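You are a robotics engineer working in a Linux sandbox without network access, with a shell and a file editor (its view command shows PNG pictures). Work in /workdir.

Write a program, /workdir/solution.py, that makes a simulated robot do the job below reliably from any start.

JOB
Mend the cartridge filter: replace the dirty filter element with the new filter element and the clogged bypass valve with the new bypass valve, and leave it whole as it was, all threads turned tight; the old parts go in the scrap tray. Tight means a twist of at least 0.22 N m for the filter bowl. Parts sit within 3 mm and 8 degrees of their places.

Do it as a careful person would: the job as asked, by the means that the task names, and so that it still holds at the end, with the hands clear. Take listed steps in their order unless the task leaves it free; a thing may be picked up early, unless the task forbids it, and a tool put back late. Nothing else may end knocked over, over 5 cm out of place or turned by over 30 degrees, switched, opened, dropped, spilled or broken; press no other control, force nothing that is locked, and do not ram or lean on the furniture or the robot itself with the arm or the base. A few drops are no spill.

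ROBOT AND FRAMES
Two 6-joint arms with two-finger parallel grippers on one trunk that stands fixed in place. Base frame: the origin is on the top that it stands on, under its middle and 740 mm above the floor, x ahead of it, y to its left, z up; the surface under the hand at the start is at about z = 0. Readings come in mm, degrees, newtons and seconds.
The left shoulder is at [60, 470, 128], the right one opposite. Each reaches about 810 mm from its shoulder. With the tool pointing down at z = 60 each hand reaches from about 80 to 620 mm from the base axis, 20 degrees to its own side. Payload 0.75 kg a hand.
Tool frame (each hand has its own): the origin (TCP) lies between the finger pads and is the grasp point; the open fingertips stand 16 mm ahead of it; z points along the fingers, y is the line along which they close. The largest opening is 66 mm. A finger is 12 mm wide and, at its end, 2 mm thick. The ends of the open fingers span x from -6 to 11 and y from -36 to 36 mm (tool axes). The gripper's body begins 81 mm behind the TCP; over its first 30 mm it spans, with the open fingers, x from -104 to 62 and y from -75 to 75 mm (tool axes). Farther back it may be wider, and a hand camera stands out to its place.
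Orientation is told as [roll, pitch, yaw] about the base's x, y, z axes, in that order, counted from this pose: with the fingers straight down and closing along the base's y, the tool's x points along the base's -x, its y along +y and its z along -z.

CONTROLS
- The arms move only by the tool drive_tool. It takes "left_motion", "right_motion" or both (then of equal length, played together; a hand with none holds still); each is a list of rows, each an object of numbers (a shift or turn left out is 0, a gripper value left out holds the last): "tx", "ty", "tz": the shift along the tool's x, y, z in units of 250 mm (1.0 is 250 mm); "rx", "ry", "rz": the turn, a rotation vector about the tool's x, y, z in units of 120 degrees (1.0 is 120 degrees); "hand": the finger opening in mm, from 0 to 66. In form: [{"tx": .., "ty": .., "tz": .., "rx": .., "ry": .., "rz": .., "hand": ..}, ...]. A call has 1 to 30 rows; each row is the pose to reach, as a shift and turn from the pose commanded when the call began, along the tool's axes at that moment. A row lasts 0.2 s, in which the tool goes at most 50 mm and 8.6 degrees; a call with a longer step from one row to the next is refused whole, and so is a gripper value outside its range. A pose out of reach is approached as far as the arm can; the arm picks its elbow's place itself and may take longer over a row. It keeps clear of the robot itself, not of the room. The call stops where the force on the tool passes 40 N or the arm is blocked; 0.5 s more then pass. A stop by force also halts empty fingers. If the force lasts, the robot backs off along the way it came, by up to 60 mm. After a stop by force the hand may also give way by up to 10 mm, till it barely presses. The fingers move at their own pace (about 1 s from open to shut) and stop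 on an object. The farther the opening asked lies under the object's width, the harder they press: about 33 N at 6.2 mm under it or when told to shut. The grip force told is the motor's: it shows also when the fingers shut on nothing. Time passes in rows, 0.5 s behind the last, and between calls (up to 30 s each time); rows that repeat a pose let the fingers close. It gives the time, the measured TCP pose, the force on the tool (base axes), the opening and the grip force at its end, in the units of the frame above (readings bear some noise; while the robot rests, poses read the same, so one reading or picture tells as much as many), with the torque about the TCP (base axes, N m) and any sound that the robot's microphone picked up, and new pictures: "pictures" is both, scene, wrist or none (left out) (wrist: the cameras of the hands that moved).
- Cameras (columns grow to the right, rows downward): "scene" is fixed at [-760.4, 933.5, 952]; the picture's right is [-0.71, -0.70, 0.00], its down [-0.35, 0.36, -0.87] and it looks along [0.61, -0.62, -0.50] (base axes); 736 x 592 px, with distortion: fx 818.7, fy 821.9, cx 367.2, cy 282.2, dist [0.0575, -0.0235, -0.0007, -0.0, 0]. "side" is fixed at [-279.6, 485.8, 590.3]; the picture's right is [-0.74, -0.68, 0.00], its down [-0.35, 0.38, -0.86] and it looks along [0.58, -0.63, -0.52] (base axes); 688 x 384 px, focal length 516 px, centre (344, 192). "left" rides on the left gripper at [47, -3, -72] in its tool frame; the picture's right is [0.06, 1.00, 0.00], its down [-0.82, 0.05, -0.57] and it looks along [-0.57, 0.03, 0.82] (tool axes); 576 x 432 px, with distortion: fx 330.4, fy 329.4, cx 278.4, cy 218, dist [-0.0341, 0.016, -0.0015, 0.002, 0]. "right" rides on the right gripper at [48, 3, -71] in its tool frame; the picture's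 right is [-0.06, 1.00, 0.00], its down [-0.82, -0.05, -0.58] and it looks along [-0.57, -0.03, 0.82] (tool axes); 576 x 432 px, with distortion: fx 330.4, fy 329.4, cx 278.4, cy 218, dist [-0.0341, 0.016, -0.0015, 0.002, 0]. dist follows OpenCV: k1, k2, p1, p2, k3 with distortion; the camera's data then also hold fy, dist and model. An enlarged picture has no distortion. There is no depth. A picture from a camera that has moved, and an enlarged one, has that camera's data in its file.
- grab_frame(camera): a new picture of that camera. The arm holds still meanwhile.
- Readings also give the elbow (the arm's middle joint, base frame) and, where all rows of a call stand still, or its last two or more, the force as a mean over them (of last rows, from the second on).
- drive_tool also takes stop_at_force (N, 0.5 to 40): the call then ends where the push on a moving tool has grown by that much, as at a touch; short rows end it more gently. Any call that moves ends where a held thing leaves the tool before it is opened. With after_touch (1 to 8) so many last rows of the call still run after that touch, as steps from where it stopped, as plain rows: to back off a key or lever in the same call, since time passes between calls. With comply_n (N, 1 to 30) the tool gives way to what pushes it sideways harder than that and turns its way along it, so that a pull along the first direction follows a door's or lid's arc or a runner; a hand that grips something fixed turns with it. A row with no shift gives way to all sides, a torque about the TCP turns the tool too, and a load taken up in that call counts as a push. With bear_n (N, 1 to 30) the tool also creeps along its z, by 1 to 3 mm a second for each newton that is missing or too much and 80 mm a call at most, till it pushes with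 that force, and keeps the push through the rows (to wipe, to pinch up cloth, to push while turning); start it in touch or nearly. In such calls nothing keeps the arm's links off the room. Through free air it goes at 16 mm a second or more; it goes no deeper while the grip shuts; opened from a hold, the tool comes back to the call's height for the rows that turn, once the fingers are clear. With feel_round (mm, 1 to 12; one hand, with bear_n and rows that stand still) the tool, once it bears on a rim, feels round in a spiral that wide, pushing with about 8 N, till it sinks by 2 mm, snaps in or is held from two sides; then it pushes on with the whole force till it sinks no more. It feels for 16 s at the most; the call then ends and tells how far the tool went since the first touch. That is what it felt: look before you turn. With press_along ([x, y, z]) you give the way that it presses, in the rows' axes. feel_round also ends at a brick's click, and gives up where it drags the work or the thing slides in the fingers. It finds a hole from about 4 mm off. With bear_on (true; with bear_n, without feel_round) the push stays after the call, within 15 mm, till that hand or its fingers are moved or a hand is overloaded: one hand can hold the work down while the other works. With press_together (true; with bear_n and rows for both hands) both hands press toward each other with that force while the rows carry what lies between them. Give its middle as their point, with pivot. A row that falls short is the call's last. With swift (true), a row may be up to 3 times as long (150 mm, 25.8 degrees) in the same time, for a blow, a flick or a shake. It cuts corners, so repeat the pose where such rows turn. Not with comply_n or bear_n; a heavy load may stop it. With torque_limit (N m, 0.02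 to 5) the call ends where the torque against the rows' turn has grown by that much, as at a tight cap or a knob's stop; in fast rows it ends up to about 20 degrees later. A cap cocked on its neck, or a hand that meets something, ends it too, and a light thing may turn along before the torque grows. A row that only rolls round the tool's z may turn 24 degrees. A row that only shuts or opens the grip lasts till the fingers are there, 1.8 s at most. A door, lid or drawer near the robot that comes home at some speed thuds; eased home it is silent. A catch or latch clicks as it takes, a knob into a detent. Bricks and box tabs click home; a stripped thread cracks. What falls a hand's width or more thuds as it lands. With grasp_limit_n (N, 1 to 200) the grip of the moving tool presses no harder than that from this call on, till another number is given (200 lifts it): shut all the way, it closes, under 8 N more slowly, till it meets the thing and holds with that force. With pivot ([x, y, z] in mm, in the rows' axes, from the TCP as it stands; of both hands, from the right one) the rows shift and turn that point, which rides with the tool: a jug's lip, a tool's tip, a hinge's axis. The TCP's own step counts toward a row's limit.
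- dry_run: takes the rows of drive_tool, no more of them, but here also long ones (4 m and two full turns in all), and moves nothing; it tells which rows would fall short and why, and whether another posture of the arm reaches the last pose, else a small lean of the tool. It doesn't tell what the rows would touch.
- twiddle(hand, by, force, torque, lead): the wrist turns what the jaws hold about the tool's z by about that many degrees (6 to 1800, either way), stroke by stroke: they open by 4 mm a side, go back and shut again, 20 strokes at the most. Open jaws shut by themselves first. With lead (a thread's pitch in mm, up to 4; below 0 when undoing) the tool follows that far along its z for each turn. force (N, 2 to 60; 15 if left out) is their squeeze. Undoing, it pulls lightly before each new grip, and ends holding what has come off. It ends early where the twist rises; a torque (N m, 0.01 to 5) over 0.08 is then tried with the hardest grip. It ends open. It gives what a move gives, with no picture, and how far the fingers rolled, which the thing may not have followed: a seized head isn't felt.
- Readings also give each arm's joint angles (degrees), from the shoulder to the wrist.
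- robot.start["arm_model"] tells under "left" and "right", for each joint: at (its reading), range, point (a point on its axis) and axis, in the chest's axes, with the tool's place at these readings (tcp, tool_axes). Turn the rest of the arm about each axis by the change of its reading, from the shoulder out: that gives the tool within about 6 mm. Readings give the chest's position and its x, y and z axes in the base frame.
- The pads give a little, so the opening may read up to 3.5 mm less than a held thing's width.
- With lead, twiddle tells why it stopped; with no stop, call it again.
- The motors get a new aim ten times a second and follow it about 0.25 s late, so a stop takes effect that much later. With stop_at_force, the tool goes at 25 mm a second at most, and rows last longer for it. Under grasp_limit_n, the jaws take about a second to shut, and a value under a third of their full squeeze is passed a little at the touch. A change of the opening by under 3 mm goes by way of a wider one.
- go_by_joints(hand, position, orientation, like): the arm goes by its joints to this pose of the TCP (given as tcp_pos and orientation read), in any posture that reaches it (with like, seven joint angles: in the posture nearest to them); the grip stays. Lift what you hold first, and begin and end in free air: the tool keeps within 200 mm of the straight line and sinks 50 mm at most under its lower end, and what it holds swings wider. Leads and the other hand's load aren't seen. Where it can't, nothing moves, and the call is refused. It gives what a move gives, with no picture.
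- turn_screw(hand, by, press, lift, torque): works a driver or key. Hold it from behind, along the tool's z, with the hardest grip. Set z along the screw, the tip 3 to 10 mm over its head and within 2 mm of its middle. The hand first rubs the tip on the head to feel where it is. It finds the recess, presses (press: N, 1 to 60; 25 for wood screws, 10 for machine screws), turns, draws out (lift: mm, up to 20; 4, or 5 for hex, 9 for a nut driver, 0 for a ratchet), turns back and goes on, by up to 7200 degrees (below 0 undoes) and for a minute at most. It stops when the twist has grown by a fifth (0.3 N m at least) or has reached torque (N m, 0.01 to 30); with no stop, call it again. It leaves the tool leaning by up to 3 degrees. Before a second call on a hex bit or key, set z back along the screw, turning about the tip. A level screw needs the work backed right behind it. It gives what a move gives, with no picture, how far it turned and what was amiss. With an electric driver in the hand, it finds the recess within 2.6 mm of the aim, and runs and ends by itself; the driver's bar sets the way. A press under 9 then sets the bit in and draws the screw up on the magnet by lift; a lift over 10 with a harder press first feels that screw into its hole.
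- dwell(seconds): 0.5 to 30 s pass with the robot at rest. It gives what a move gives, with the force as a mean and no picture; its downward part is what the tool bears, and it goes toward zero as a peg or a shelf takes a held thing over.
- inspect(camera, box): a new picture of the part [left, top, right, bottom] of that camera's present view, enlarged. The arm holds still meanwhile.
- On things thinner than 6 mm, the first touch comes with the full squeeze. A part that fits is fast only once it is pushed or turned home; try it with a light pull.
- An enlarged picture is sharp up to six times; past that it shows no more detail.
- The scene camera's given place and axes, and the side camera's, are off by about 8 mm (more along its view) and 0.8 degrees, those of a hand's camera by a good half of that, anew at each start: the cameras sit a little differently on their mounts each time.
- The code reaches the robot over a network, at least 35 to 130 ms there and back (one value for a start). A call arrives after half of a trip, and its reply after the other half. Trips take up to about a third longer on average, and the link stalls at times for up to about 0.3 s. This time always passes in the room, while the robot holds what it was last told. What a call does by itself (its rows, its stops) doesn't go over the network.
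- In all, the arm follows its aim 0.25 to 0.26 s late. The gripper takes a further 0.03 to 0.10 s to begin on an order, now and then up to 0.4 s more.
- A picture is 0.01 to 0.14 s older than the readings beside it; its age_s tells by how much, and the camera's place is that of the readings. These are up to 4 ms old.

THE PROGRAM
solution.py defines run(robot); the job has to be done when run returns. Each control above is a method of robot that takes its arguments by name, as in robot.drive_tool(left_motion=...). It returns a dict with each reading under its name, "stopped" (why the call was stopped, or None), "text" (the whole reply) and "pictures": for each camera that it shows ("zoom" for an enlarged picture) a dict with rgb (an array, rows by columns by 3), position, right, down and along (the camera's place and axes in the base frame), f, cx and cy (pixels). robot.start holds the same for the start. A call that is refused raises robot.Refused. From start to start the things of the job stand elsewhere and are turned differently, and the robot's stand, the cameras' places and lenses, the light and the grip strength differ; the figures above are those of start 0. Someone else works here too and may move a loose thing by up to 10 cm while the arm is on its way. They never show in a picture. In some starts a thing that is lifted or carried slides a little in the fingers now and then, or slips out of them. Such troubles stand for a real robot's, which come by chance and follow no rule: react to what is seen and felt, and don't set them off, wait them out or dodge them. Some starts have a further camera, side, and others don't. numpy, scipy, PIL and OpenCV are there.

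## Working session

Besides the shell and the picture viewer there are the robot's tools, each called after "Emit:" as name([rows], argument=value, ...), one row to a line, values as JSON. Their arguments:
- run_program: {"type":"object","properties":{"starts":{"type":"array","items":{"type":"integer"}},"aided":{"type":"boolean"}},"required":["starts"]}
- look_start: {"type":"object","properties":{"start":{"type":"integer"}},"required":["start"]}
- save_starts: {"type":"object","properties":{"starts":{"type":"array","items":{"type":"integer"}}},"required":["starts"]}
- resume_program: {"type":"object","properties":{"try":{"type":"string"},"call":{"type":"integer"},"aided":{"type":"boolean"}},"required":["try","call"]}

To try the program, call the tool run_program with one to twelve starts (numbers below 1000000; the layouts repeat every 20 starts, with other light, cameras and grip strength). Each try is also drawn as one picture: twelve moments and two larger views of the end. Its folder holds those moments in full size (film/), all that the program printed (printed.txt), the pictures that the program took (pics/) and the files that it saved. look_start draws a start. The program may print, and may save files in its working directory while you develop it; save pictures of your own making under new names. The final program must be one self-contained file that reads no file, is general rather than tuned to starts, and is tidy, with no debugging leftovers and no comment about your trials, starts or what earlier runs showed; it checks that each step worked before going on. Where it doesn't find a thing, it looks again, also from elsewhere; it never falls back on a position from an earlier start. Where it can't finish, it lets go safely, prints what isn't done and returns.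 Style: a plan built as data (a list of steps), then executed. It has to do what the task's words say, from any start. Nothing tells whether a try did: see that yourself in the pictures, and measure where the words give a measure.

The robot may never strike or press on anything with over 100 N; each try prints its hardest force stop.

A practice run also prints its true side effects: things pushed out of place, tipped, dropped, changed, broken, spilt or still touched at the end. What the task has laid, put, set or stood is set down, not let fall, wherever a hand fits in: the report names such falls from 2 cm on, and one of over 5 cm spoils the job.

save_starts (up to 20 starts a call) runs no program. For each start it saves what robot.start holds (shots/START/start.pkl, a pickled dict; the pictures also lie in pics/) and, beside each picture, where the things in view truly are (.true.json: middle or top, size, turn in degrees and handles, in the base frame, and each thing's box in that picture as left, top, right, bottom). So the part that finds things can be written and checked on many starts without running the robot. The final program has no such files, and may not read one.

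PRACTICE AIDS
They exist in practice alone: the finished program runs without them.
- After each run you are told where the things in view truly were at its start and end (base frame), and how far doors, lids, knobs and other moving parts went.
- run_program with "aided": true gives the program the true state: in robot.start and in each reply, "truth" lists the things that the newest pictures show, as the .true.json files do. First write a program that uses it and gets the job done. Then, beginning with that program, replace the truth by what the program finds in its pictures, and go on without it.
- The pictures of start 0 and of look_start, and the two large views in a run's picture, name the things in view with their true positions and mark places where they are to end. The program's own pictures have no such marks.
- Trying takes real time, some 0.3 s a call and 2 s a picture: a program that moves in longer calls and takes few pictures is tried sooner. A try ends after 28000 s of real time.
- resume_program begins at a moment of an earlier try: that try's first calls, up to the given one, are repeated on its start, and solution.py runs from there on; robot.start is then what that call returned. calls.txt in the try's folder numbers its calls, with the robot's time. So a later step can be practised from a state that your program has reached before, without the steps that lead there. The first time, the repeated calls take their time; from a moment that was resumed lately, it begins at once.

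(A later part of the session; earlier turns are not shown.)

```bash
cd /workdir && cat src/30_vision.py src/35_things.py src/50_bench.py
```

```text
# ---------------------------------------------------------------------------
# Pictures, and fitting a shape's edges to them
# ---------------------------------------------------------------------------

GREY = np.array([0.19, 0.13, 0])  # a neutral surface's tone, counted from the green bench's
COLOURS = {  # ranges of hue (degrees), of saturation, and of lightness against the bench
    "bench": ((190, 240), (0.13, 0.34), (-1.3, 0.3)),
    "green": ((190, 240), (0.34, 9), (-9, 9)),
    "yellow": ((245, 285), (0.3, 9), (-0.1, 9)),
    "amber": ((275, 302), (0.4, 9), (-9, -0.1)),
    "brown": ((275, 325), (0.2, 9), (-9, -0.3)),
    "tan": ((260, 335), (0.08, 0.35), (-9, 9)),
    "orange": ((302, 337), (0.3, 9), (-9, 9)),
    "red": ((339, 360), (0.25, 9), (-9, 9)),
    "grey": ((0, 360), (0, 0.13), (-9, -0.1)),
    "pale": ((0, 360), (0, 0.13), (-0.1, 9)),
    "dark": ((0, 360), (0, 9), (-9, -1.1)),
    "black": ((0, 360), (0, 9), (-9, -1.6)),
}


class View:
    """A picture without distortion, its camera's pose, and what of the robot blocks it."""

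    def __init__(self, picture):
        rgb = np.ascontiguousarray(picture["rgb"])
        self.f = picture["f"]
        self.centre = cx, cy = np.array([picture["cx"], picture["cy"]]) - 0.5
        if "dist" in picture:
            lens, ideal = (np.array([[self.f, 0, cx], [0, fy, cy], [0, 0, 1]]) for fy in (picture["fy"], self.f))
            rgb = cv2.undistort(rgb, lens, np.array(picture["dist"], float), None, ideal)
        self.rgb = rgb
        self.size = np.array(rgb.shape[1::-1])
        axes = np.c_[picture["right"], picture["down"], picture["along"]]
        self.pose = self.told = pose(Rotation.from_matrix(axes).as_matrix(), picture["position"])
        self.blockers, self.bench_tone = [], None

    @property
    def eye(self):
        return self.pose[:3, 3]

    def project(self, points):
        local = carry(inverse(self.pose), points)
        return self.centre + self.f * local[..., :2] / np.maximum(local[..., 2:], 1)

    def holds(self, pixels, border=5):
        return np.all((pixels > border) & (pixels < self.size - 1 - border), axis=-1)

    def sees(self, points, others=(), margin=1.5):
        return self.holds(self.project(points)) & ~hidden(points, self.eye, [*self.blockers, *others], margin)

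    def edges_of(self, solids, frame, others=(), gap_px=2.5):
        """Points on the shape's visible edges, in its own frame, and the edges' normals in the picture."""
        points, along = edge_samples(solids, carry(inverse(frame), self.eye), gap_px / self.f)
        keep = self.sees(carry(frame, points), others)
        points, along = points[keep], along[keep]
        run = self.project(carry(frame, points + 0.1 * along)) - self.project(carry(frame, points))
        return points, unit(run)[:, ::-1] * (1, -1)

    def nearest_edges(self, pixels, normals, reach):
        """Where the picture has an edge along each normal, and how clear it is (0 to 1)."""
        steps = np.arange(-reach - 3, reach + 3.01, 0.5)
        line = pixels[:, None] + steps[:, None] * normals[:, None]
        beside = (normals[:, ::-1] * (1, -1))[:, None]
        image = self.rgb.astype(np.float32)
        profile = sum(sample(image, line + k * beside) for k in (-1, 0, 1)) / 3
        slope = np.linalg.norm(gaussian_filter1d(profile, 1.2, axis=1, order=1), axis=2)
        strength = np.minimum(8 * slope / (gaussian_filter1d(profile.max(2), 4, axis=1) + 25), 1)
        strength *= (slope > np.roll(slope, 1, 1)) & (slope >= np.roll(slope, -1, 1)) & (abs(steps) <= reach)
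        row = np.arange(len(pixels))
        best = np.clip((strength * np.exp(-(steps / reach) ** 2)).argmax(1), 1, len(steps) - 2)
        before, peak, after = (slope[row, best + k] for k in (-1, 0, 1))
        away = steps[best] + 0.25 * np.clip((after - before) / np.maximum(2 * peak - before - after, 1e-6), -1, 1)
        return pixels + away[:, None] * normals, np.clip((strength[row, best] - 0.15) / 0.85, 0, 1)

    @cached_property
    def edge_maps(self):
        """How much each pixel is an edge, for each of eight directions of the normal."""
        image = np.log(blur(self.rgb, 1.0) + 20)
        dx, dy = cv2.Sobel(image, -1, 1, 0), cv2.Sobel(image, -1, 0, 1)
        maps = [np.linalg.norm(dx * float(np.cos(a)) + dy * float(np.sin(a)), axis=2) for a in np.arange(8) * np.pi / 8]
        maps = np.array([blur((maps[k] - maps[k - 4]) / (maps[k] + maps[k - 4] + 0.5), 2.0) for k in range(8)])
        maps[:, :4] = maps[:, -4:] = maps[:, :, :4] = maps[:, :, -4:] = 0
        return maps.astype(np.float16)

    @cached_property
    def tones(self):
        """Each pixel's logarithms of red over green, blue over green, and green."""
        red, green, blue = cv2.split(np.log(blur(self.rgb, 1.0) + 6))
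        return np.dstack([red - green, blue - green, green])

    def commonest_tone(self):
        """The tone of the largest plain, greenish surface in view."""
        tones = self.tones[::3, ::3].reshape(-1, 3)
        tones = tones[(tones[:, 2] > 4) & (tones[:, 2] < 5.4) & (tones[:, 0] + tones[:, 1] < -0.17)]
        if len(tones) < 500:
            return None
        alike = np.linalg.norm(tones[:, :2] - tones[::len(tones) // 100, None, :2], axis=2) < 0.06
        return np.median(tones[alike[alike.sum(1).argmax()]], 0)

    def shows(self, *colours):
        """Which pixels have one of the named colours."""
        red, blue, light = cv2.split(self.tones - np.float32(self.bench_tone + GREY))
        measures = np.dstack([*cv2.cartToPolar(red, blue, angleInDegrees=True)[::-1], light])
        ranges = [np.transpose(COLOURS[colour]).astype(float) for colour in colours]
        return np.any([cv2.inRange(measures, tuple(low), tuple(high)) for low, high in ranges], 0)

    def pixels_of(self, points):
        """Rows and columns of the pixels that show the points."""
        pixels = self.project(points).round().astype(int).clip(0, self.size - 1)
        return pixels[..., 1], pixels[..., 0]

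    def cover(self, bodies, margin_px):
        """Which pixels the bodies cover, with a margin."""
        image = np.zeros(self.rgb.shape[:2], np.uint8)
        for solids, frame in bodies:
            for solid in solids:
                corners = self.project(carry(frame, solid.corners)).round().astype(np.int32)
                cv2.fillConvexPoly(image, cv2.convexHull(corners), 1)
        return cv2.dilate(image, disc(margin_px)) > 0

    def support(self, solids, frame, trials, others=(), mask=None):
        """How well the picture's edges, and a mask of the shape's colours, bear out poses near `frame`."""
        points, normals = self.edges_of(solids, frame, others, gap_px=5)
        if len(points) < 6:
            return np.zeros(len(trials))
        points, normals = points[::len(points) // 80 + 1], normals[::len(points) // 80 + 1]

        def pixels(local):
            return self.pixels_of(local @ trials[:, :3, :3].transpose(0, 2, 1) + trials[:, None, :3, 3])
        direction = np.round(np.arctan2(normals[:, 1], normals[:, 0]) * 8 / np.pi).astype(int) % 8
        result = self.edge_maps[(direction, *pixels(points))].mean(-1, dtype=float)
        if mask is not None:
            result += 0.3 * mask[pixels(points + 3 * unit(points.mean(0) - points))].mean(-1)
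        return result


def disc(radius):
    return cv2.getStructuringElement(cv2.MORPH_ELLIPSE, (2 * round(radius) + 1,) * 2)


def blur(image, sigma):
    return cv2.GaussianBlur(image.astype(np.float32), (0, 0), sigma)


def sample(image, pixels):
    pixels = pixels.astype(np.float32)
    return cv2.remap(image, pixels[..., 0], pixels[..., 1], cv2.INTER_LINEAR, borderMode=cv2.BORDER_REPLICATE)


def spread(mm, degrees):
    """The covariance of a pose with these standard deviations."""
    return np.diag(np.r_[np.broadcast_to(mm, 3), np.broadcast_to(degrees, 3) * DEG] ** 2)


@dataclass
class Fit:
    """A fitted pose. The edges' misfit at pose @ nudge(x) is gain @ x + misfit."""
    pose: np.ndarray
    matched: float = 0.0  # the share of the edges that was found
    sharpness: float = 0.0  # the same, by how clear and exact they are
    count: int = 0
    gain: np.ndarray = None
    misfit: np.ndarray = None


def fit_edges(views, solids, expected, covariance, others=(), reaches=(6, 4, 3, 2, 2), start=None):
    """Refine a shape's pose until its edges lie on those of the pictures."""
    result = Fit(expected if start is None else start)
    stiffness = np.linalg.inv(covariance)
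    for reach in reaches:
        frame, found = result.pose, []
        for view in views:
            points, normals = view.edges_of(solids, frame, others)
            if len(points):
                pixels, clarity = view.nearest_edges(view.project(carry(frame, points)), normals, reach)
                tolerance = np.maximum(1, 0.7 * view.f / np.linalg.norm(carry(frame, points) - view.eye, axis=1))
                found.append((clarity, tolerance, *slopes(
                    lambda x: ((view.project(carry(frame @ nudge(x), points)) - pixels) * normals).sum(1),
                    np.zeros(6))))
        if sum(len(f[0]) for f in found) < 12:
            return Fit(frame)
        clarity, tolerance, misfit, gain = map(np.concatenate, zip(*found))
        step = np.zeros(6)
        for _ in range(5):
            weight = np.sqrt(clarity) / (1 + (4 * (misfit + gain @ step) / reach) ** 2) / max(1, reach / 3)
            rows = gain * weight[:, None]
            step = -np.linalg.solve(rows.T @ rows + stiffness,
                                    rows.T @ (weight * misfit) + stiffness @ offset(expected, frame))
        misfit = misfit + gain @ step
        summary = np.linalg.qr(np.c_[rows, weight * misfit], mode="r")[:6]
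        matched = float(np.mean((abs(misfit) < tolerance) & (clarity > 0.05)))
        sharpness = float(np.mean(clarity ** 0.3 * np.exp(-0.5 * misfit ** 2)))
        result = Fit(frame @ nudge(step), matched, sharpness, len(misfit), summary[:, :6], summary[:, 6])
    return result


def best_trial(view, solids, frame, trials, others=()):
    """Of many poses near `frame`, the one whose edges the picture supports best."""
    return trials[view.support(solids, frame, trials, others).argmax()]


def hunt(view, solids, frame, others=()):
    """A shape's pose in a picture whose camera may be off by several centimetres and degrees."""
    pans = turned_about(view.eye, lattice((15, 0.75), (15, 0.75), (12, 2)) * DEG @ view.pose[:3, :3].T)
    leans = turned_about(15 * Z, lattice((10, 2), (10, 2), (3, 3)) * DEG)
    wobbles = np.vstack([shift(depth * unit(carry(inverse(frame), view.eye))) @ leans for depth in (-20, 0, 20)])
    best = Fit(frame)
    for step in sorted(lattice(*[(35, 35)] * 3), key=length):
        start = shift(step) @ frame
        start = best_trial(view, solids, start, pans @ start, others)
        start = best_trial(view, solids, start, start @ wobbles, others)
        fit = fit_edges([view], solids, start, spread(30, 8), others, (8, 6, 4, 3, 2, 2))
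        if fit.matched > best.matched and fit.count > 110:
            best = fit
        if best.matched > 0.8:
            break
    return best.pose


# ---------------------------------------------------------------------------
# Things, and finding them in pictures
# ---------------------------------------------------------------------------

@dataclass(eq=False)
class Thing:
    """Something on the bench, and its pose as last seen."""
    name: str
    shape: Shape
    telltales: list
    other_colours: list
    pose: np.ndarray = None

    @property
    def middle(self):
        return carry(self.pose, self.shape.middle)

    @property
    def tilt(self):
        tilt = tilt_of(self.pose)
        return min(tilt, np.pi - tilt) if self.shape.reversible else tilt


def likely_places(thing, views, others, places, odds):
    """Of places with given odds, those that show a patch of the thing's colour, the likeliest first."""
    shape, places, odds = thing.shape, places[odds > 0], odds[odds > 0]
    probes = places + Z * min(shape.middle[2], 30)
    votes, voters = np.zeros(len(places)), np.ones(len(places))
    for view in views:
        size = 0.125 * shape.radius * view.f / view.eye[2]
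        patches = cv2.resize(view.shows(*thing.telltales).astype(np.float32), None, None, 0.25, 0.25, cv2.INTER_AREA)
        patches = cv2.resize(blur(patches, size) - 0.8 * blur(patches, 2 * size), tuple(view.size))
        seen = view.holds(view.project(probes))
        seen[seen] = view.sees(probes[seen], others, margin=4)
        votes += seen * patches[view.pixels_of(probes)]
        voters += seen
    votes *= odds / voters
    least = max(0.001, 0.1 * votes.max())
    while votes.max() > least:
        place = places[votes.argmax()]
        votes[np.linalg.norm((places - place)[:, :2], axis=1) < 1.3 * shape.radius] = 0
        yield place


def trial_poses(thing, views, others, place, propped):
    """The thing's best pose near a place for each attitude, the best of them first."""
    shape = thing.shape
    span = min(shape.radius, 45)
    lifts = np.arange(0, place[2] + (20 if propped else 8), 4) if shape.round else [0]
    moves = np.array([shift((x, y, z)) for x, y in lattice(*[(span, min(span / 8, 3.5))] * 2) for z in lifts])
    masks = [blur(view.shows(*thing.telltales, *thing.other_colours), 1.5) for view in views]
    results = []
    for attitude in shape.attitudes(15 if shape.round else 6, propped):
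        frame = shape.resting(place * (1, 1, 0), *attitude)
        support = sum(view.support(shape.solids, shift(Z * lifts[-1]) @ frame, moves @ frame, others, mask)
                      for view, mask in zip(views, masks))
        results.append((support.max(), moves[support.argmax()] @ frame))
    return [frame for _, frame in sorted(results, key=lambda result: -result[0])]


def likeness(thing, view, frame, others):
    """How much one picture looks like the thing in about this pose, from 0 to 1; None if it is out of sight."""
    solids, distance = thing.shape.solids, length(view.eye - frame[:3, 3])
    fit = fit_edges([view], solids, frame, spread(0.5, 0.3), others, (3, 2))
    if fit.count < 0.8 * thing.shape.radius * view.f / distance:
        return None
    inside = carry(fit.pose, np.vstack([s.middle + share * (s.corners - s.middle)
                                        for s in solids if s.lines for share in (0.6, 0.85)]))
    inside = inside[view.sees(inside, others, margin=0)]
    coloured = view.shows(*thing.telltales, *thing.other_colours)[view.pixels_of(inside)].sum() / max(len(inside), 1)
    body = [(solids, fit.pose)]
    border = view.cover(body, 6) & ~view.cover([*body, *others, *view.blockers], 3)
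    spilt = view.shows(*thing.telltales)[border].sum() / max(border.sum(), 1)
    return fit.matched * min(1.0, coloured / 0.7) * (1 - spilt) * min(1.0, 420 / distance)


def refine(thing, views, frame, others):
    """Fit a pose to the pictures. Gives its likeness and the pose."""
    shape = thing.shape
    doubt = spread(5, (6, 6, 0.01 if shape.round else 4))
    frame = fit_edges(views, shape.solids, frame, doubt, others).pose
    scores = [score for score in (likeness(thing, view, frame, others) for view in views) if score is not None]
    return sum(scores) / max(len(scores), min(len(views), 2)), frame


def seen_hold(shape, view, tool, hold, others):
    """A held part's pose in the tool frame, as a picture shows it. It may have slid down or, less likely, turned."""
    starts = [(abs(slide) / 400, shift(-slide * Z) @ tool @ hold) for slide in range(-2, 19, 2)]
    slides = np.array([shift(slide) for slide in lattice((10, 1), (0, 1), (15, 1))])
    for turned in turned_about(PINCH, lattice((0, 1), (40, 4), (0, 1)) * DEG) @ hold:
        starts.append((0.17, best_trial(view, shape.solids, tool @ turned, tool @ slides @ turned, others)))
    best = (0.2, tool @ hold)
    for doubt, start in starts:
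        fit = fit_edges([view], shape.solids, start, spread((2, 0.3, 2), (0.3, 0.6, 0.01)), others)
        best = max(best, (fit.sharpness * fit.count / (fit.count + 20) - doubt, fit.pose), key=lambda r: r[0])
    expected, seen = (carry(frame, shape.middle) for frame in (tool @ hold, best[1]))
    sight = unit(expected - view.eye)
    unsure_depth = np.clip((seen - expected) @ sight, -1, 1) * (length(seen - expected) < 4)
    return inverse(tool) @ shift(-unsure_depth * sight) @ best[1]


def best_pose_near(thing, views, others, place, propped):
    """Likeness and pose of what looks most like the thing near a place, in the pictures that show it best."""
    around = place + thing.shape.middle + 0.6 * thing.shape.radius * lattice((1, 1), (1, 1), (0, 1))
    shown = {view: view.sees(around, others).mean() for view in views}
    best = sorted((v for v in views if shown[v] > 0.3), key=lambda v: length(v.eye - place) / shown[v] ** 2)[:3]
    trials = trial_poses(thing, best, others, place, propped)[:8 if thing.shape.round else 2] if best else []
    return max((refine(thing, best, frame, others) for frame in trials), key=lambda r: r[0], default=(0, shift(place)))


# ---------------------------------------------------------------------------
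# The bench as a map of heights
# ---------------------------------------------------------------------------

CELL = 2.0
EXTENT = np.array([480, 720])
GROUND = lattice((EXTENT[0], CELL), (EXTENT[1], CELL), (0, 1)).reshape(EXTENT[0] + 1, EXTENT[1] + 1, 3)


def cells_of(points):
    index = ((points[..., :2] + EXTENT) / CELL).round().astype(int).clip(0, EXTENT)
    return index[..., 0], index[..., 1]


def heights_of(bodies):
    heights = np.zeros(GROUND.shape[:2], np.float32)
    for solids, frame in bodies:
        for solid in solids:
            if not solid.hollow:
                box = tuple(slice(index.min(), index.max() + 1) for index in cells_of(carry(frame, solid.corners)))
                heights[box] = np.maximum(heights[box], solid.roof(frame, GROUND[box][..., :2]))
    return heights


def depth_in(mask):
    """Each cell's distance from the edge of a region."""
    return CELL * cv2.distanceTransform(mask.astype(np.uint8), cv2.DIST_L2, 5).clip(0, 1000)


def without_specks(mask, radius):
    return cv2.morphologyEx(mask.astype(np.uint8), cv2.MORPH_OPEN, disc(radius)) > 0


class Bench:
    """Where the bench was seen bare. Everything else that is no known thing counts as a heap."""

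    def __init__(self):
        self.votes = np.zeros(GROUND.shape[:2], int)

    def note(self, view):
        votes = without_specks(view.shows("bench"), 2).astype(int) - view.shows("pale")
        votes[[0, -1]] = votes[:, [0, -1]] = 0
        steep = np.linalg.norm(GROUND - view.eye, axis=2) < 1.6 * view.eye[2]
        self.votes += steep * votes[view.pixels_of(GROUND)]

    def explain(self, solids, frame):
        """The ground under and round a known thing holds nothing else."""
        near = depth_in(heights_of([(solids, frame)]) == 0) < 12
        self.votes[near] = np.maximum(self.votes[near], 100)

    def doubt(self, place, radius):
        self.votes[np.linalg.norm((GROUND - place)[..., :2], axis=2) < radius] = 0

    def heaps(self):
        """Their likely heights: the wider, the higher. Gaps in what stands at the back count as filled."""
        covered = without_specks(~without_specks(self.votes > 0, 2), 5)
        backdrop = np.logical_and.accumulate(covered[::-1])[::-1].astype(np.uint8)
        depth = depth_in(covered | cv2.morphologyEx(backdrop, cv2.MORPH_CLOSE, np.ones((1, 141))))
        return np.where(depth > 0, np.minimum(15 + 1.5 * depth, 250), 0).astype(np.float32)


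class Obstacles:
    MARGINS = (1, 4, 8, 14, 20, 30)
    BLOCKED, BRUSHING = -5, 0.05

    def __init__(self, heights):
        self.heights = heights
        grown = [cv2.dilate(heights, disc(max(1, margin / CELL))) + margin for margin in self.MARGINS]
        self.shells = np.stack([cv2.erode(heights, disc(1)) - 1, *grown], -1)

    def room(self, tool, points):
        """The clearance of each of a tool's points. Those far back from the fingertips count as larger."""
        placed = carry(tool, points)
        passed = (placed[:, 2:] > self.shells[cells_of(placed)]).sum(1)
        return np.r_[self.BLOCKED, self.BRUSHING, self.MARGINS][passed] - np.clip(-points[:, 2] / 10, 0, 7)

    def spots(self, level, radius, dislike):
        """Costs and places of flat spots at a level, with room for a thing of this radius."""
        space = depth_in(abs(self.heights - level) < 1.5)
        cost = np.where(space > radius + 6, 30 / np.clip(space - radius, 6, 60) + dislike, np.inf)
        while np.isfinite(cost.min()):
            cell = np.unravel_index(cost.argmin(), cost.shape)
            yield cost[cell], GROUND[cell] + Z * level
            cost[np.linalg.norm(GROUND - GROUND[cell], axis=2) < (25 if level else 70)] = np.inf
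```

```bash
cd /workdir && cat src/40_arm.py
```

```text
# ---------------------------------------------------------------------------
# The arms. All poses outside Linkage are in the filter's frame: its origin is
# on the bench under the filter's axis.
# ---------------------------------------------------------------------------

SIDES = ("left", "right")


class Trouble(Exception):
    """A step did not work out."""


class OutOfSight(Trouble):
    """A place can't be looked at."""


class Linkage:
    """An arm as its motors know it: waist, shoulder, elbow, forearm roll, wrist pitch, wrist roll."""

    LOW = np.array([-150, -70, 24, -100, 18, -140]) * DEG
    HIGH = np.array([150, 76, 150, 100, 119, 140]) * DEG
    SLACK = np.array([5, 2, 12, 10, 5, 35]) * DEG

    def __init__(self, model, chest):
        points = np.array(model["point"]) + chest
        tool = pose(np.array(model["tool_axes"]).T, model["tcp"] + chest)
        self.shoulder = points[1]
        self.upper, self.fore = length(points[3] - points[1]), length(points[5] - points[3])
        self.hand = length(tool[:3, 3] - points[5])

    def chain(self, q):
        """Elbow, wrist and tool pose."""
        turn = spin(Z * q[0]) @ spin(Y * q[1])
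        elbow = self.shoulder + turn[:, 2] * self.upper
        turn = turn @ spin(Y * q[2])
        wrist = elbow + turn[:, 2] * self.fore
        turn = turn @ spin(Z * q[3]) @ spin(Y * q[4]) @ spin(Z * q[5])
        return elbow, wrist, pose(turn, wrist + turn[:, 2] * self.hand)

    def tool(self, q):
        return self.chain(q)[2]

    def joints(self, tool):
        """Joint angles for a pose; out of reach, the elbow comes out straight."""
        wrist = tool[:3, 3] - tool[:3, 2] * self.hand - self.shoulder
        cosine = (wrist @ wrist - self.upper ** 2 - self.fore ** 2) / (2 * self.upper * self.fore)
        elbow = np.arccos(np.clip(cosine, -1, 1))
        waist = np.arctan2(wrist[1], wrist[0])
        shoulder = (np.arctan2(np.hypot(*wrist[:2]), wrist[2])
                    - np.arctan2(self.fore * np.sin(elbow), self.upper + self.fore * np.cos(elbow)))
        rest = (spin(Z * waist) @ spin(Y * (shoulder + elbow))).T @ tool[:3, :3]
        return np.array([waist, shoulder, elbow, np.arctan2(rest[1, 2], rest[0, 2]),
                         np.arccos(np.clip(rest[2, 2], -1, 1)), np.arctan2(rest[2, 1], -rest[2, 0])])

    def allows(self, q, passing=False):
        """Whether the joints are in range, and the hand's camera box stays off the forearm."""
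        high = self.HIGH - np.eye(6)[4] * 18 * DEG * max(0, -np.cos(q[5]))
        return bool(np.all((q > self.LOW - passing * self.SLACK) & (q < high + passing * self.SLACK)))


def told_tool(reading, side):
    turn = Rotation.from_euler("xyz", reading[f"{side}_orientation"], degrees=True).as_matrix()
    return pose(turn @ POINTING_DOWN, reading[f"{side}_tcp_pos"])


class Calibration:
    """Where one arm's hand and camera truly are, learnt from pictures of the fingers and the filter.

    The unknowns: six joint offsets, the shoulder's pose, and the camera's seat on the hand.
    """

    DOUBT = np.r_[np.array([0.1, 1, 1, 5, 2.5, 5]) * DEG, 40, 40, 5, np.array([0.6, 0.6, 5]) * DEG,
                  5, 5, 5, np.full(3, 0.4 * DEG)]
    SCATTER = spread(0.3, 0.08)

    def __init__(self, linkage, told_mount):
        self.linkage, self.told_mount = linkage, told_mount
        self.guessed_stand = np.eye(4)
        self.values = np.zeros(len(self.DOUBT))
        self.covariance = np.diag(self.DOUBT ** 2)
        self.sightings, self.knows_fingers = [], False

    def base(self, values):
        shoulder = self.linkage.shoulder
        return self.guessed_stand @ shift(shoulder) @ nudge(values[6:12]) @ shift(-shoulder)

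    @property
    def stand(self):
        return self.base(self.values)

    def mount(self, values):
        return self.told_mount @ nudge(values[12:])

    def camera(self, q, values):
        return self.base(values) @ self.linkage.tool(q + values[:6]) @ self.mount(values)

    def tool(self, q):
        return self.base(self.values) @ self.linkage.tool(q + self.values[:6])

    def joints(self, tool):
        return self.linkage.joints(inverse(self.base(self.values)) @ tool) - self.values[:6]

    def doubt(self, q):
        """The covariance of the filter's pose as the camera would see it at these joints."""
        camera = self.camera(q, self.values)
        _, gain = slopes(lambda v: offset(np.eye(4), camera @ inverse(self.camera(q, v))), self.values)
        return gain @ self.covariance @ gain.T + self.SCATTER

    def learn(self, camera, view, fit):
        """Add a sighting. camera(values) is the camera's pose in the frame of the thing seen."""
        damping = np.linalg.inv(np.linalg.cholesky(np.eye(6) + fit.gain @ self.SCATTER @ fit.gain.T))
        seen = inverse(view.pose) @ fit.pose
        self.sightings.append(lambda v: damping @ (fit.gain @ offset(seen, inverse(camera(v))) + fit.misfit))
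        for _ in range(3):
            normal, pull = np.diag(self.DOUBT ** -2), self.values / self.DOUBT ** 2
            for sighting in self.sightings:
                misfit, gain = slopes(sighting, self.values)
                weight = 1 if sighting is self.sightings[-1] else 1 / (1 + misfit @ misfit / 25)
                normal, pull = normal + weight * gain.T @ gain, pull + weight * gain.T @ misfit
            self.covariance = np.linalg.inv(normal)
            self.values = self.values - self.covariance @ pull


class Link:
    """The robot, and its newest readings."""

    def __init__(self, robot):
        self.robot, self.reading = robot, dict(robot.start)

    def call(self, control, **arguments):
        try:
            reply = getattr(self.robot, control)(**arguments)
        except self.robot.Refused as refusal:
            raise Trouble(f"{control} was refused: {refusal}") from refusal
        self.reading.update(reply)
        return reply


class Arm:
    """Moves one hand along straight lines to true poses, making up for the joints' friction."""

    DEAD_BAND = np.array([0.15, 0.58, 0.27, 0.12, 0.2, 0.1]) * DEG

    def __init__(self, link, side):
        start = link.robot.start
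        self.link, self.side = link, side
        self.linkage = Linkage(start["arm_model"][side], np.array(start["chest position"]))
        self.view = View(start["pictures"][side])
        self.model = Calibration(self.linkage, inverse(told_tool(start, side)) @ self.view.told)
        self.aim, self.aim_doubt = self.q - self.sag(self.q), 25.0
        self.bench_tones = []

    @staticmethod
    def sag(q):
        forearm = np.sin(q[1] + q[2])
        return np.array([0, np.sin(q[1]) + 0.6 * forearm, 0.45 * forearm, 0, 0, 0]) * DEG

    def read(self, name):
        return np.array(self.link.reading[f"{self.side}_{name}"])

    @property
    def q(self):
        return self.linkage.joints(told_tool(self.link.reading, self.side))

    @property
    def tool(self):
        return self.model.tool(self.q)

    @property
    def gap(self):
        return float(self.read("finger_gap"))

    def reaches(self, tool):
        return self.linkage.allows(self.model.joints(tool))

    def raised(self, tool, rise, pivot=np.zeros(3), most=30):
        """The pose moved up, and leant toward the shoulder about a point of the tool as far as the reach demands."""
        tool = shift(Z * rise) @ tool
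        pivot = carry(tool, pivot)
        axis = unit(np.cross(Z, carry(self.model.stand, self.linkage.shoulder) - pivot))
        leant = turned_about(pivot, np.arange(0, most + 1, 2)[:, None] * DEG * axis) @ tool
        return next(filter(self.reaches, leant), None)

    @property
    def rest(self):
        """A high pose in front of the shoulder, out of the other arm's way."""
        return self.model.stand @ pose(POINTING_DOWN, self.linkage.shoulder * (1, 0.95, 0) + (200, 0, 295))

    def line(self, start, end, stride):
        """Joint angles at even steps along a straight line."""
        step = offset(start, end)
        shares = np.linspace(0, 1, int(length(step[:3]) / stride) + 2)[1:]
        return [self.model.joints(start @ nudge(share * step)) for share in shares]

    def arc(self, first, last):
        """Even steps from one set of joint angles to another, each short enough for a row."""
        count = 1
        while True:
            path = np.linspace(first, last, count + 1)
            tools = [self.linkage.tool(q) for q in path]
            steps = [offset(a, b) for a, b in zip(tools, tools[1:])]
            longest = max(max(length(step[:3]) / 25, length(step[3:]) / (6.5 * DEG)) for step in steps)
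            if longest <= 1:
                return list(path[1:])
            count = int(count * longest) + 1

    def drive(self, aims, hand=None, **options):
        """Send joint aims as rows, and keep track of the commanded pose. Gives the reason of a stop, or None."""
        start = self.linkage.tool(self.aim)
        steps = [offset(start, self.linkage.tool(aim)) / np.repeat([250, 120 * DEG], 3) for aim in aims[:30]]
        rows = [dict(zip(("tx", "ty", "tz", "rx", "ry", "rz"), step.round(7).tolist())) for step in steps]
        if hand is not None:
            rows[0]["hand"] = float(hand)
        stopped = self.link.call("drive_tool", **{f"{self.side}_motion": rows}, **options)["stopped"]
        if stopped or "bear_n" in options:
            self.aim, self.aim_doubt = self.q, 25.0
            return stopped
        self.aim = aims[len(rows) - 1]
        return self.drive(aims[30:], **options) if aims[30:] else None

    def follow(self, path, touching=False, **options):
        """Drive through joint angles. Each joint's aim leads it by its dead band, in the way that it turns."""
        previous = self.q
        lead, aims = self.aim + self.sag(previous) - previous, []
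        self.aim_doubt += 0.15 + (length((path[-1] - previous)[:5]) / (6 * DEG)) ** 2
        for q in path:
            lead = np.clip(np.clip(lead, -self.DEAD_BAND, self.DEAD_BAND) + 10 * (q - previous),
                           -self.DEAD_BAND, self.DEAD_BAND)
            aims.append(q + lead - self.sag(q))
            previous = q
        stopped = self.drive(aims, **options)
        if not stopped and not touching:
            self.aim_doubt /= self.aim_doubt + 1
            self.aim = self.aim + self.aim_doubt * np.clip(self.q - previous, -1.5 * DEG, 1.5 * DEG)
        return stopped

    def move(self, *tools, stride=np.inf, **options):
        """Go through the poses and ease into the last: straight, in steps of `stride`, or else by the joints."""
        corners = [self.q] + [q for a, b in zip([self.tool, *tools], tools) for q in self.line(a, b, stride)]
        path = [self.q] + [q for first, last in zip(corners, corners[1:]) for q in self.arc(first, last)]
        ending = [path[-1] + share * (path[-2] - path[-1]) for share in (0.4, 0.1, 0, 0)]
        return self.follow(path[1:-1] + ending, **options)

    def settle(self, tool, across=0.7, height=1.2, tries=6):
        """Correct the hand's pose in free air until it is read within the tolerances."""
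        push = self.read("wrist_force")[2]
        for _ in range(tries):
            miss = tool[:3, 3] - self.tool[:3, 3]
            if (length(miss[:2]) < across and abs(miss[2]) < height) or self.read("wrist_force")[2] > push + 14:
                break
            self.move(tool)

    def go(self, *tools, **options):
        """Move, and check that the hand got there."""
        for way in (tools, tools[-1:]):
            stopped = self.move(*way, **options)
            miss = offset(self.tool, tools[-1])
            if stopped or length(miss[:3]) > 30:
                break
            if length(miss[:3]) < 12 and length(miss[3:]) < 5 * DEG:
                return
        raise Trouble(stopped or f"the {self.side} hand fell short")

    def grip(self, opening, **options):
        """Set the fingers, with the arm slack where it stands."""
        self.drive([self.q - self.sag(self.q)], **options)
        self.drive([self.aim], opening, **options)

    def roll(self, angle, step=20 * DEG, **options):
        turns = np.linspace(0, angle, int(abs(angle) / step) + 2)[1:]
        return self.drive([self.aim + np.r_[np.zeros(5), turn] for turn in turns], **options)

    def place_view(self, view, q, gap=None):
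        view.pose = self.model.camera(q, self.model.values)
        view.blockers = [(finger_shape(gap or self.gap), self.model.tool(q))]

    def picture(self):
        """A view from the hand's camera, and the joint angles at which it was taken."""
        view = View(self.link.call("grab_frame", camera=self.side)["pictures"][self.side])
        q = self.linkage.joints(view.told @ inverse(self.model.told_mount))
        self.place_view(view, q)
        self.bench_tones += [tone for tone in [view.commonest_tone()] if tone is not None]
        view.bench_tone = np.median(self.bench_tones or view.tones.reshape(-1, 3), 0)
        self.view = view
        return view, q

    def find_fingers(self):
        """Learn the camera's seat on the hand from the fingers' outlines."""
        view = copy.copy(self.picture()[0])
        view.pose, view.blockers = self.model.told_mount, []
        fingers = finger_shape(self.gap)
        start = best_trial(view, fingers, np.eye(4), np.array([shift(s) for s in lattice((14, 1), (14, 1), (16, 2))]))
        fit = fit_edges([view], fingers, start, spread(3, 0.5))
        if fit.matched > 0.7:
            self.model.learn(self.model.mount, view, fit)
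            self.model.knows_fingers = True
```

```bash
cd /workdir && cat src/60_cell.py
```

```text
# ---------------------------------------------------------------------------
# Getting about and looking
# ---------------------------------------------------------------------------

def outlooks():
    """Ways for a hand to look at something: (cost, direction from it to the camera, the hand's rotation)."""
    rays = {(-0.33, 0, 1): 0, (-0.45, 0, 1): 0.2, (-0.25, 0.5, 1): 1, (-0.25, -0.5, 1): 1}
    round_about = range(0, 360, 45)
    for zenith, azimuth, yaw, ray in itertools.product((12, 27, 42), round_about, round_about, rays):
        direction = spin(Z * azimuth * DEG) @ spin(Y * zenith * DEG) @ Z
        turn = spin(Z * yaw * DEG) @ POINTING_DOWN
        turn = swing(turn @ ray, -direction) @ turn
        yield rays[ray] + abs(zenith - 27) / 30 + angle_between(turn[:, 2], -Z) ** 2, direction, turn


@dataclass
class Load:
    """What the working hand holds."""
    thing: Thing
    grip: tuple
    hold: np.ndarray  # the thing's pose in the tool frame
    resting: np.ndarray  # the hand's pose at which the thing rests on its place; None once it is lifted clear


class Workplace:
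    """What is known of the bench, and the two arms, of which one works while the other rests."""

    def __init__(self, robot):
        link = Link(robot)
        self.arms = [Arm(link, side) for side in SIDES]
        self.arm, self.load = self.arms[0], None
        self.things = {name: Thing(name, *looks) for name, looks in THINGS.items()}
        self.bench = Bench()
        self.outlooks = [np.array(column) for column in zip(*outlooks())]
        self.chance = np.random.default_rng(0)

    def bodies(self, *without):
        return [(t.shape.solids, t.pose) for t in self.things.values() if t.pose is not None and t not in without]

    def obstacles(self, *without):
        mast = ([drum(55, 0, 600)], self.arm.model.stand)
        bodies = self.bodies(*without, self.load and self.load.thing)
        return Obstacles(np.maximum(heights_of([mast, *bodies]), self.bench.heaps()))

    def outline(self):
        """Points over the working hand and its load, in the tool frame."""
        if not self.load:
            return hand_points(OPEN)
        corners = self.load.thing.shape.corners
        body = np.vstack([corners * (share, share, 1) for share in (1, 0.5)])
        return np.vstack([hand_points(self.arm.gap), carry(self.load.hold, body)])

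    def travel(self, arm, goal):
        """Take a hand to a pose by the lowest way that is clear, after the other has gone to rest."""
        if arm is not self.arm:
            self.travel(self.arm, self.arm.rest)
            self.arm = arm
        obstacles, points, start = self.obstacles(), self.outline(), arm.tool
        pivot = self.load.hold[:3, 3] if self.load else np.zeros(3)

        def is_clear(first, last, need):
            first, last = arm.model.joints(first), arm.model.joints(last)
            return all(arm.linkage.allows(q, passing=True) and obstacles.room(arm.model.tool(q), points).min() >= need
                       for q in [first, *arm.arc(first, last)])
        heights = np.arange(min(start[2, 3], goal[2, 3]), max(start[2, 3], goal[2, 3], 340) + 20, 20)
        for need, detour, height in itertools.product((12, 4), ([], [arm.rest]), heights):
            ends = [arm.raised(t, height - t[2, 3], pivot) if height > t[2, 3] else t for t in (start, goal)]
            way = [ends[0], *detour, ends[1]]
            if all(t is not None for t in ends) and all(is_clear(a, b, need) for a, b in zip(way, way[1:])):
                if way[0] is not start:
                    arm.go(way[0], stride=20)
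                arm.go(*way[1:], hand=None if self.load else OPEN)
                if way[-1] is not goal:
                    arm.go(goal, stride=20)
                return
        raise Trouble(f"there is no clear way for the {arm.side} hand")

    def snap(self):
        """A picture from the working hand. It also corrects that arm's calibration and adds to the map."""
        model, head = self.arm.model, self.things[FILTER_HEAD]
        view, q = self.arm.picture()
        if self.load:
            self.load.thing.pose = model.tool(q) @ self.load.hold
        if head.pose is None:
            return view
        solids, others, doubt = head.shape.solids, self.bodies(head), model.doubt(q)
        unsure = np.trace(doubt[:3, :3]) > 4 ** 2
        start = hunt(view, solids, head.pose, others) if unsure else head.pose
        fit = fit_edges([view], solids, head.pose, 4 * doubt, others, (8, 6, 4, 3, 2, 2), start)
        if fit.matched > 0.7 and fit.count > 110:
            model.learn(lambda values: model.camera(q, values), view, fit)
            self.arm.place_view(view, q)
        elif unsure:
            return view
        self.bench.note(view)
        return view

    def look_at(self, place, radius, thing=None, arm=None, unlike=()):
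        """Take a picture of a place from a free and unblocked spot that differs from the views given."""
        probes = place + 0.7 * radius * unit(lattice((1, 1), (1, 1), (0, 1)))
        obstacles, points = self.obstacles(), self.outline()
        costs, directions, turns = self.outlooks
        costs = costs + self.chance.uniform(0, 0.3, len(costs)) + 30 * bool(self.load) * (1 + turns[:, 2, 2])

        def turn_from(turn):
            return Rotation.from_matrix(turn.T @ turns).magnitude()
        for view in unlike:
            costs = costs + 3 * np.exp(6 * (directions @ unit(view.eye - place) - 1))
            costs = costs + 1.5 * np.exp(-turn_from(view.blockers[0][1][:3, :3]) ** 2)
        choices = []
        for hand in [arm or self.arm] if arm or self.load else self.arms:
            now = hand.tool
            for step, farther in enumerate((1, 1.2, 1.45, 1.75, 2.1)):
                spots = place + (130 + 2 * radius) * farther * directions - turns @ hand.model.told_mount[:3, 3]
                total = (costs + 0.6 * step + 0.3 * turn_from(now[:3, :3]) + (hand is not self.arm)
                         + np.linalg.norm(spots - now[:3, 3], axis=1) / 600)
                choices += [(cost, hand, turn, spot) for cost, turn, spot in zip(total, turns, spots)]
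        screens = [(solids, frame) for solids, frame in self.bodies(thing, self.load and self.load.thing)
                   if length((frame[:3, 3] - place)[:2]) > 5]
        best = (np.inf, None, None)
        for cost, hand, turn, spot in sorted(choices, key=lambda choice: choice[0]):
            if cost > best[0] - 0.3:
                break
            tool = pose(turn, spot)
            if hand.reaches(tool) and obstacles.room(tool, points).min() >= 20:
                trial = copy.copy(hand.view)
                hand.place_view(trial, hand.model.joints(tool), hand.gap if self.load else OPEN)
                held = [(self.load.thing.shape.solids, tool @ self.load.hold)] if self.load else []
                cost += 6 * (1 - trial.sees(probes, screens + held).mean())
                best = min(best, (cost, hand, tool), key=lambda choice: choice[0])
        if best[1] is None:
            raise OutOfSight("no hand gets a view of that place")
        self.travel(*best[1:])
        return self.snap()

    def search(self, thing, views, propped=False):
        """Likenesses and poses of what may be the thing, the best first. It can be in nothing but the filter."""
        others = self.bodies(thing)
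        heights = heights_of(others)
        in_front = carry(inverse(self.arm.model.stand), GROUND)[..., 0] > -20
        odds = 1.0 * (in_front & ((heights < 45) | (np.linalg.norm(GROUND, axis=2) < 30)))
        if self.things[FILTER_HEAD].pose is not None:
            odds *= np.maximum(1 - self.bench.heaps() / (60 + 2 * thing.shape.radius), 0)
        if thing.pose is not None:
            odds /= 1 + (np.linalg.norm(GROUND - thing.middle, axis=2) / 200) ** 2
        places = likely_places(thing, views, others, (GROUND + heights[..., None] * Z)[::3, ::3], odds[::3, ::3])
        results = []
        for place in itertools.islice(places, 2 if propped else 5):
            score, frame = best_pose_near(thing, views, others, place, propped)
            middle = carry(frame, thing.shape.middle)
            if middle[2] > heights[cells_of(middle)] or length(middle[:2]) < 25 - thing.shape.radius / 3:
                results.append((score, frame))
        return sorted(results, key=lambda result: -result[0])

    def sweep(self, near):
        """Wide views of the bench in front of the robot, beginning near a place."""
        places = carry(self.arm.model.stand, lattice((150, 150), (480, 160), (0, 1)) + 280 * X)
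        for place in sorted(places, key=lambda p: length(p - near)):
            try:
                view = self.look_at(place, 95)
            except OutOfSight:
                continue
            yield view

    def settled(self, thing, views, frame, guess):
        """A fitted pose, stood exactly upright on what is under it if it nearly is so."""
        shape, others = thing.shape, self.bodies(thing)
        if shape.round and shape.radius * np.sin(tilt_of(frame)) > 2.7:
            return frame
        frame = plumb(frame, shape.middle)
        foot, guessed = (carry(f, shape.corners)[:, 2].min() for f in (frame, guess))
        under = heights_of(others)[cells_of(frame[:3, 3])]
        level = next((z for z in (under, guessed) if abs(z - foot) < 3), foot) if shape.round else 0
        doubt = spread((3, 3, 0.01), (0.01, 0.01, 0.01 if shape.round else 2))
        return fit_edges(views, shape.solids, shift(Z * (level - foot)) @ frame, doubt, others, (4, 3, 2)).pose

    def examine(self, thing, guess, leads=2):
        """Look at a guessed pose from two sides. If the thing is there or near, note its pose and give the views."""
        shape, views = thing.shape, []
        middle = carry(guess, shape.middle)
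        known, thing.pose = thing.pose, guess
        try:
            while len(views) < 2:
                views.append(self.look_at(middle, shape.radius, thing, self.arm if views else None, views))
        except OutOfSight:
            return None
        finally:
            thing.pose = known
        results = [refine(thing, views, guess, self.bodies(thing))]
        for good_enough, propped in ((0.72, False), (0.55, True)):
            if max(score for score, _ in results) < good_enough:
                results += self.search(thing, views, propped)
        results = [(score, length(carry(frame, shape.middle) - middle), frame) for score, frame in results]
        score, away, frame = max(results, key=lambda result: result[0] - np.sqrt(result[1]) / 60)
        if away < 25 and score > 0.55:
            thing.pose = self.settled(thing, views, frame, guess)
            self.bench.explain(shape.solids, thing.pose)
            return views
        return self.examine(thing, frame, leads=leads - 1) if score > 0.35 and leads else None

    def locate(self, thing):
        """Find a thing: where it was last, else anywhere on the bench. Gives two close views of it."""
        views = thing.pose is not None and self.examine(thing, thing.pose)
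        if views:
            return views
        tried = []
        for view in self.sweep(np.zeros(3) if thing.pose is None else thing.middle):
            for score, frame in self.search(thing, [view])[:2]:
                middle = carry(frame, thing.shape.middle)
                if score > 0.35 + 0.15 * sum(length(middle - place) < 40 for place in tried):
                    tried.append(middle)
                    views = self.examine(thing, frame)
                    if views:
                        return views
        raise Trouble(f"the {thing.name} is nowhere to be seen")

    def find_filter(self):
        """Find the filter, make its frame the common one, and calibrate both arms on pictures of it."""
        head = self.things[FILTER_HEAD]
        head.pose, self.bench = None, Bench()
        for arm in self.arms:
            arm.model = Calibration(arm.linkage, arm.model.told_mount)
            arm.find_fingers()
            arm.go(arm.rest, hand=OPEN)
        leads = (refine(head, [view], hunt(view, head.shape.solids, frame), [])
                 for view in self.sweep(self.chance.normal(280 * X, 30))
                 for score, frame in self.search(head, [view])[:1] if score > 0.35)
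        frame = next((frame for score, frame in leads if score > 0.7), None)
        if frame is None:
            raise Trouble("the filter is nowhere to be seen")
        head.pose = np.eye(4)
        self.bench.explain(head.shape.solids, head.pose)
        first, second = sorted(self.arms, key=lambda arm: arm is not self.arm)
        first.model.guessed_stand = inverse(shift(-Z * frame[2, 3]) @ plumb(frame))
        self.snap()
        self.calibrate(first)
        second.model.guessed_stand = first.model.stand
        self.calibrate(second)

    def calibrate(self, arm):
        views = []
        while len(arm.model.sightings) < 8 or not arm.model.knows_fingers:
            if len(views) > len(arm.model.sightings) + 3 or len(views) > 12:
                raise Trouble(f"the {arm.side} hand's camera doesn't make out the filter and the fingers")
            views.append(self.look_at(20 * Z, 80, self.things[FILTER_HEAD], arm, views))
            if not arm.model.knows_fingers:
                arm.find_fingers()

    def survey(self, wanted, others):
        """Map the bench round the filter, and find the things that the job needs and others that stand there."""
        ring = [spin(Z * angle * DEG) @ X * (150, 220, 0) for angle in range(0, 360, 40)]
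        ring.sort(key=lambda place: length(place - self.arm.rest[:3, 3]))
        views = [self.look_at(place, 90) for place in ring]
        for name in sorted((*wanted, *others), key=lambda n: -self.things[n].shape.radius):
            thing = self.things[name]
            score, frame = next(iter(self.search(thing, views)), (0, None))
            if score > 0.55:
                thing.pose = self.settled(thing, views, frame, frame)
                self.bench.explain(thing.shape.solids, thing.pose)
        for name in wanted:
            if self.things[name].pose is None:
                self.locate(self.things[name])
```

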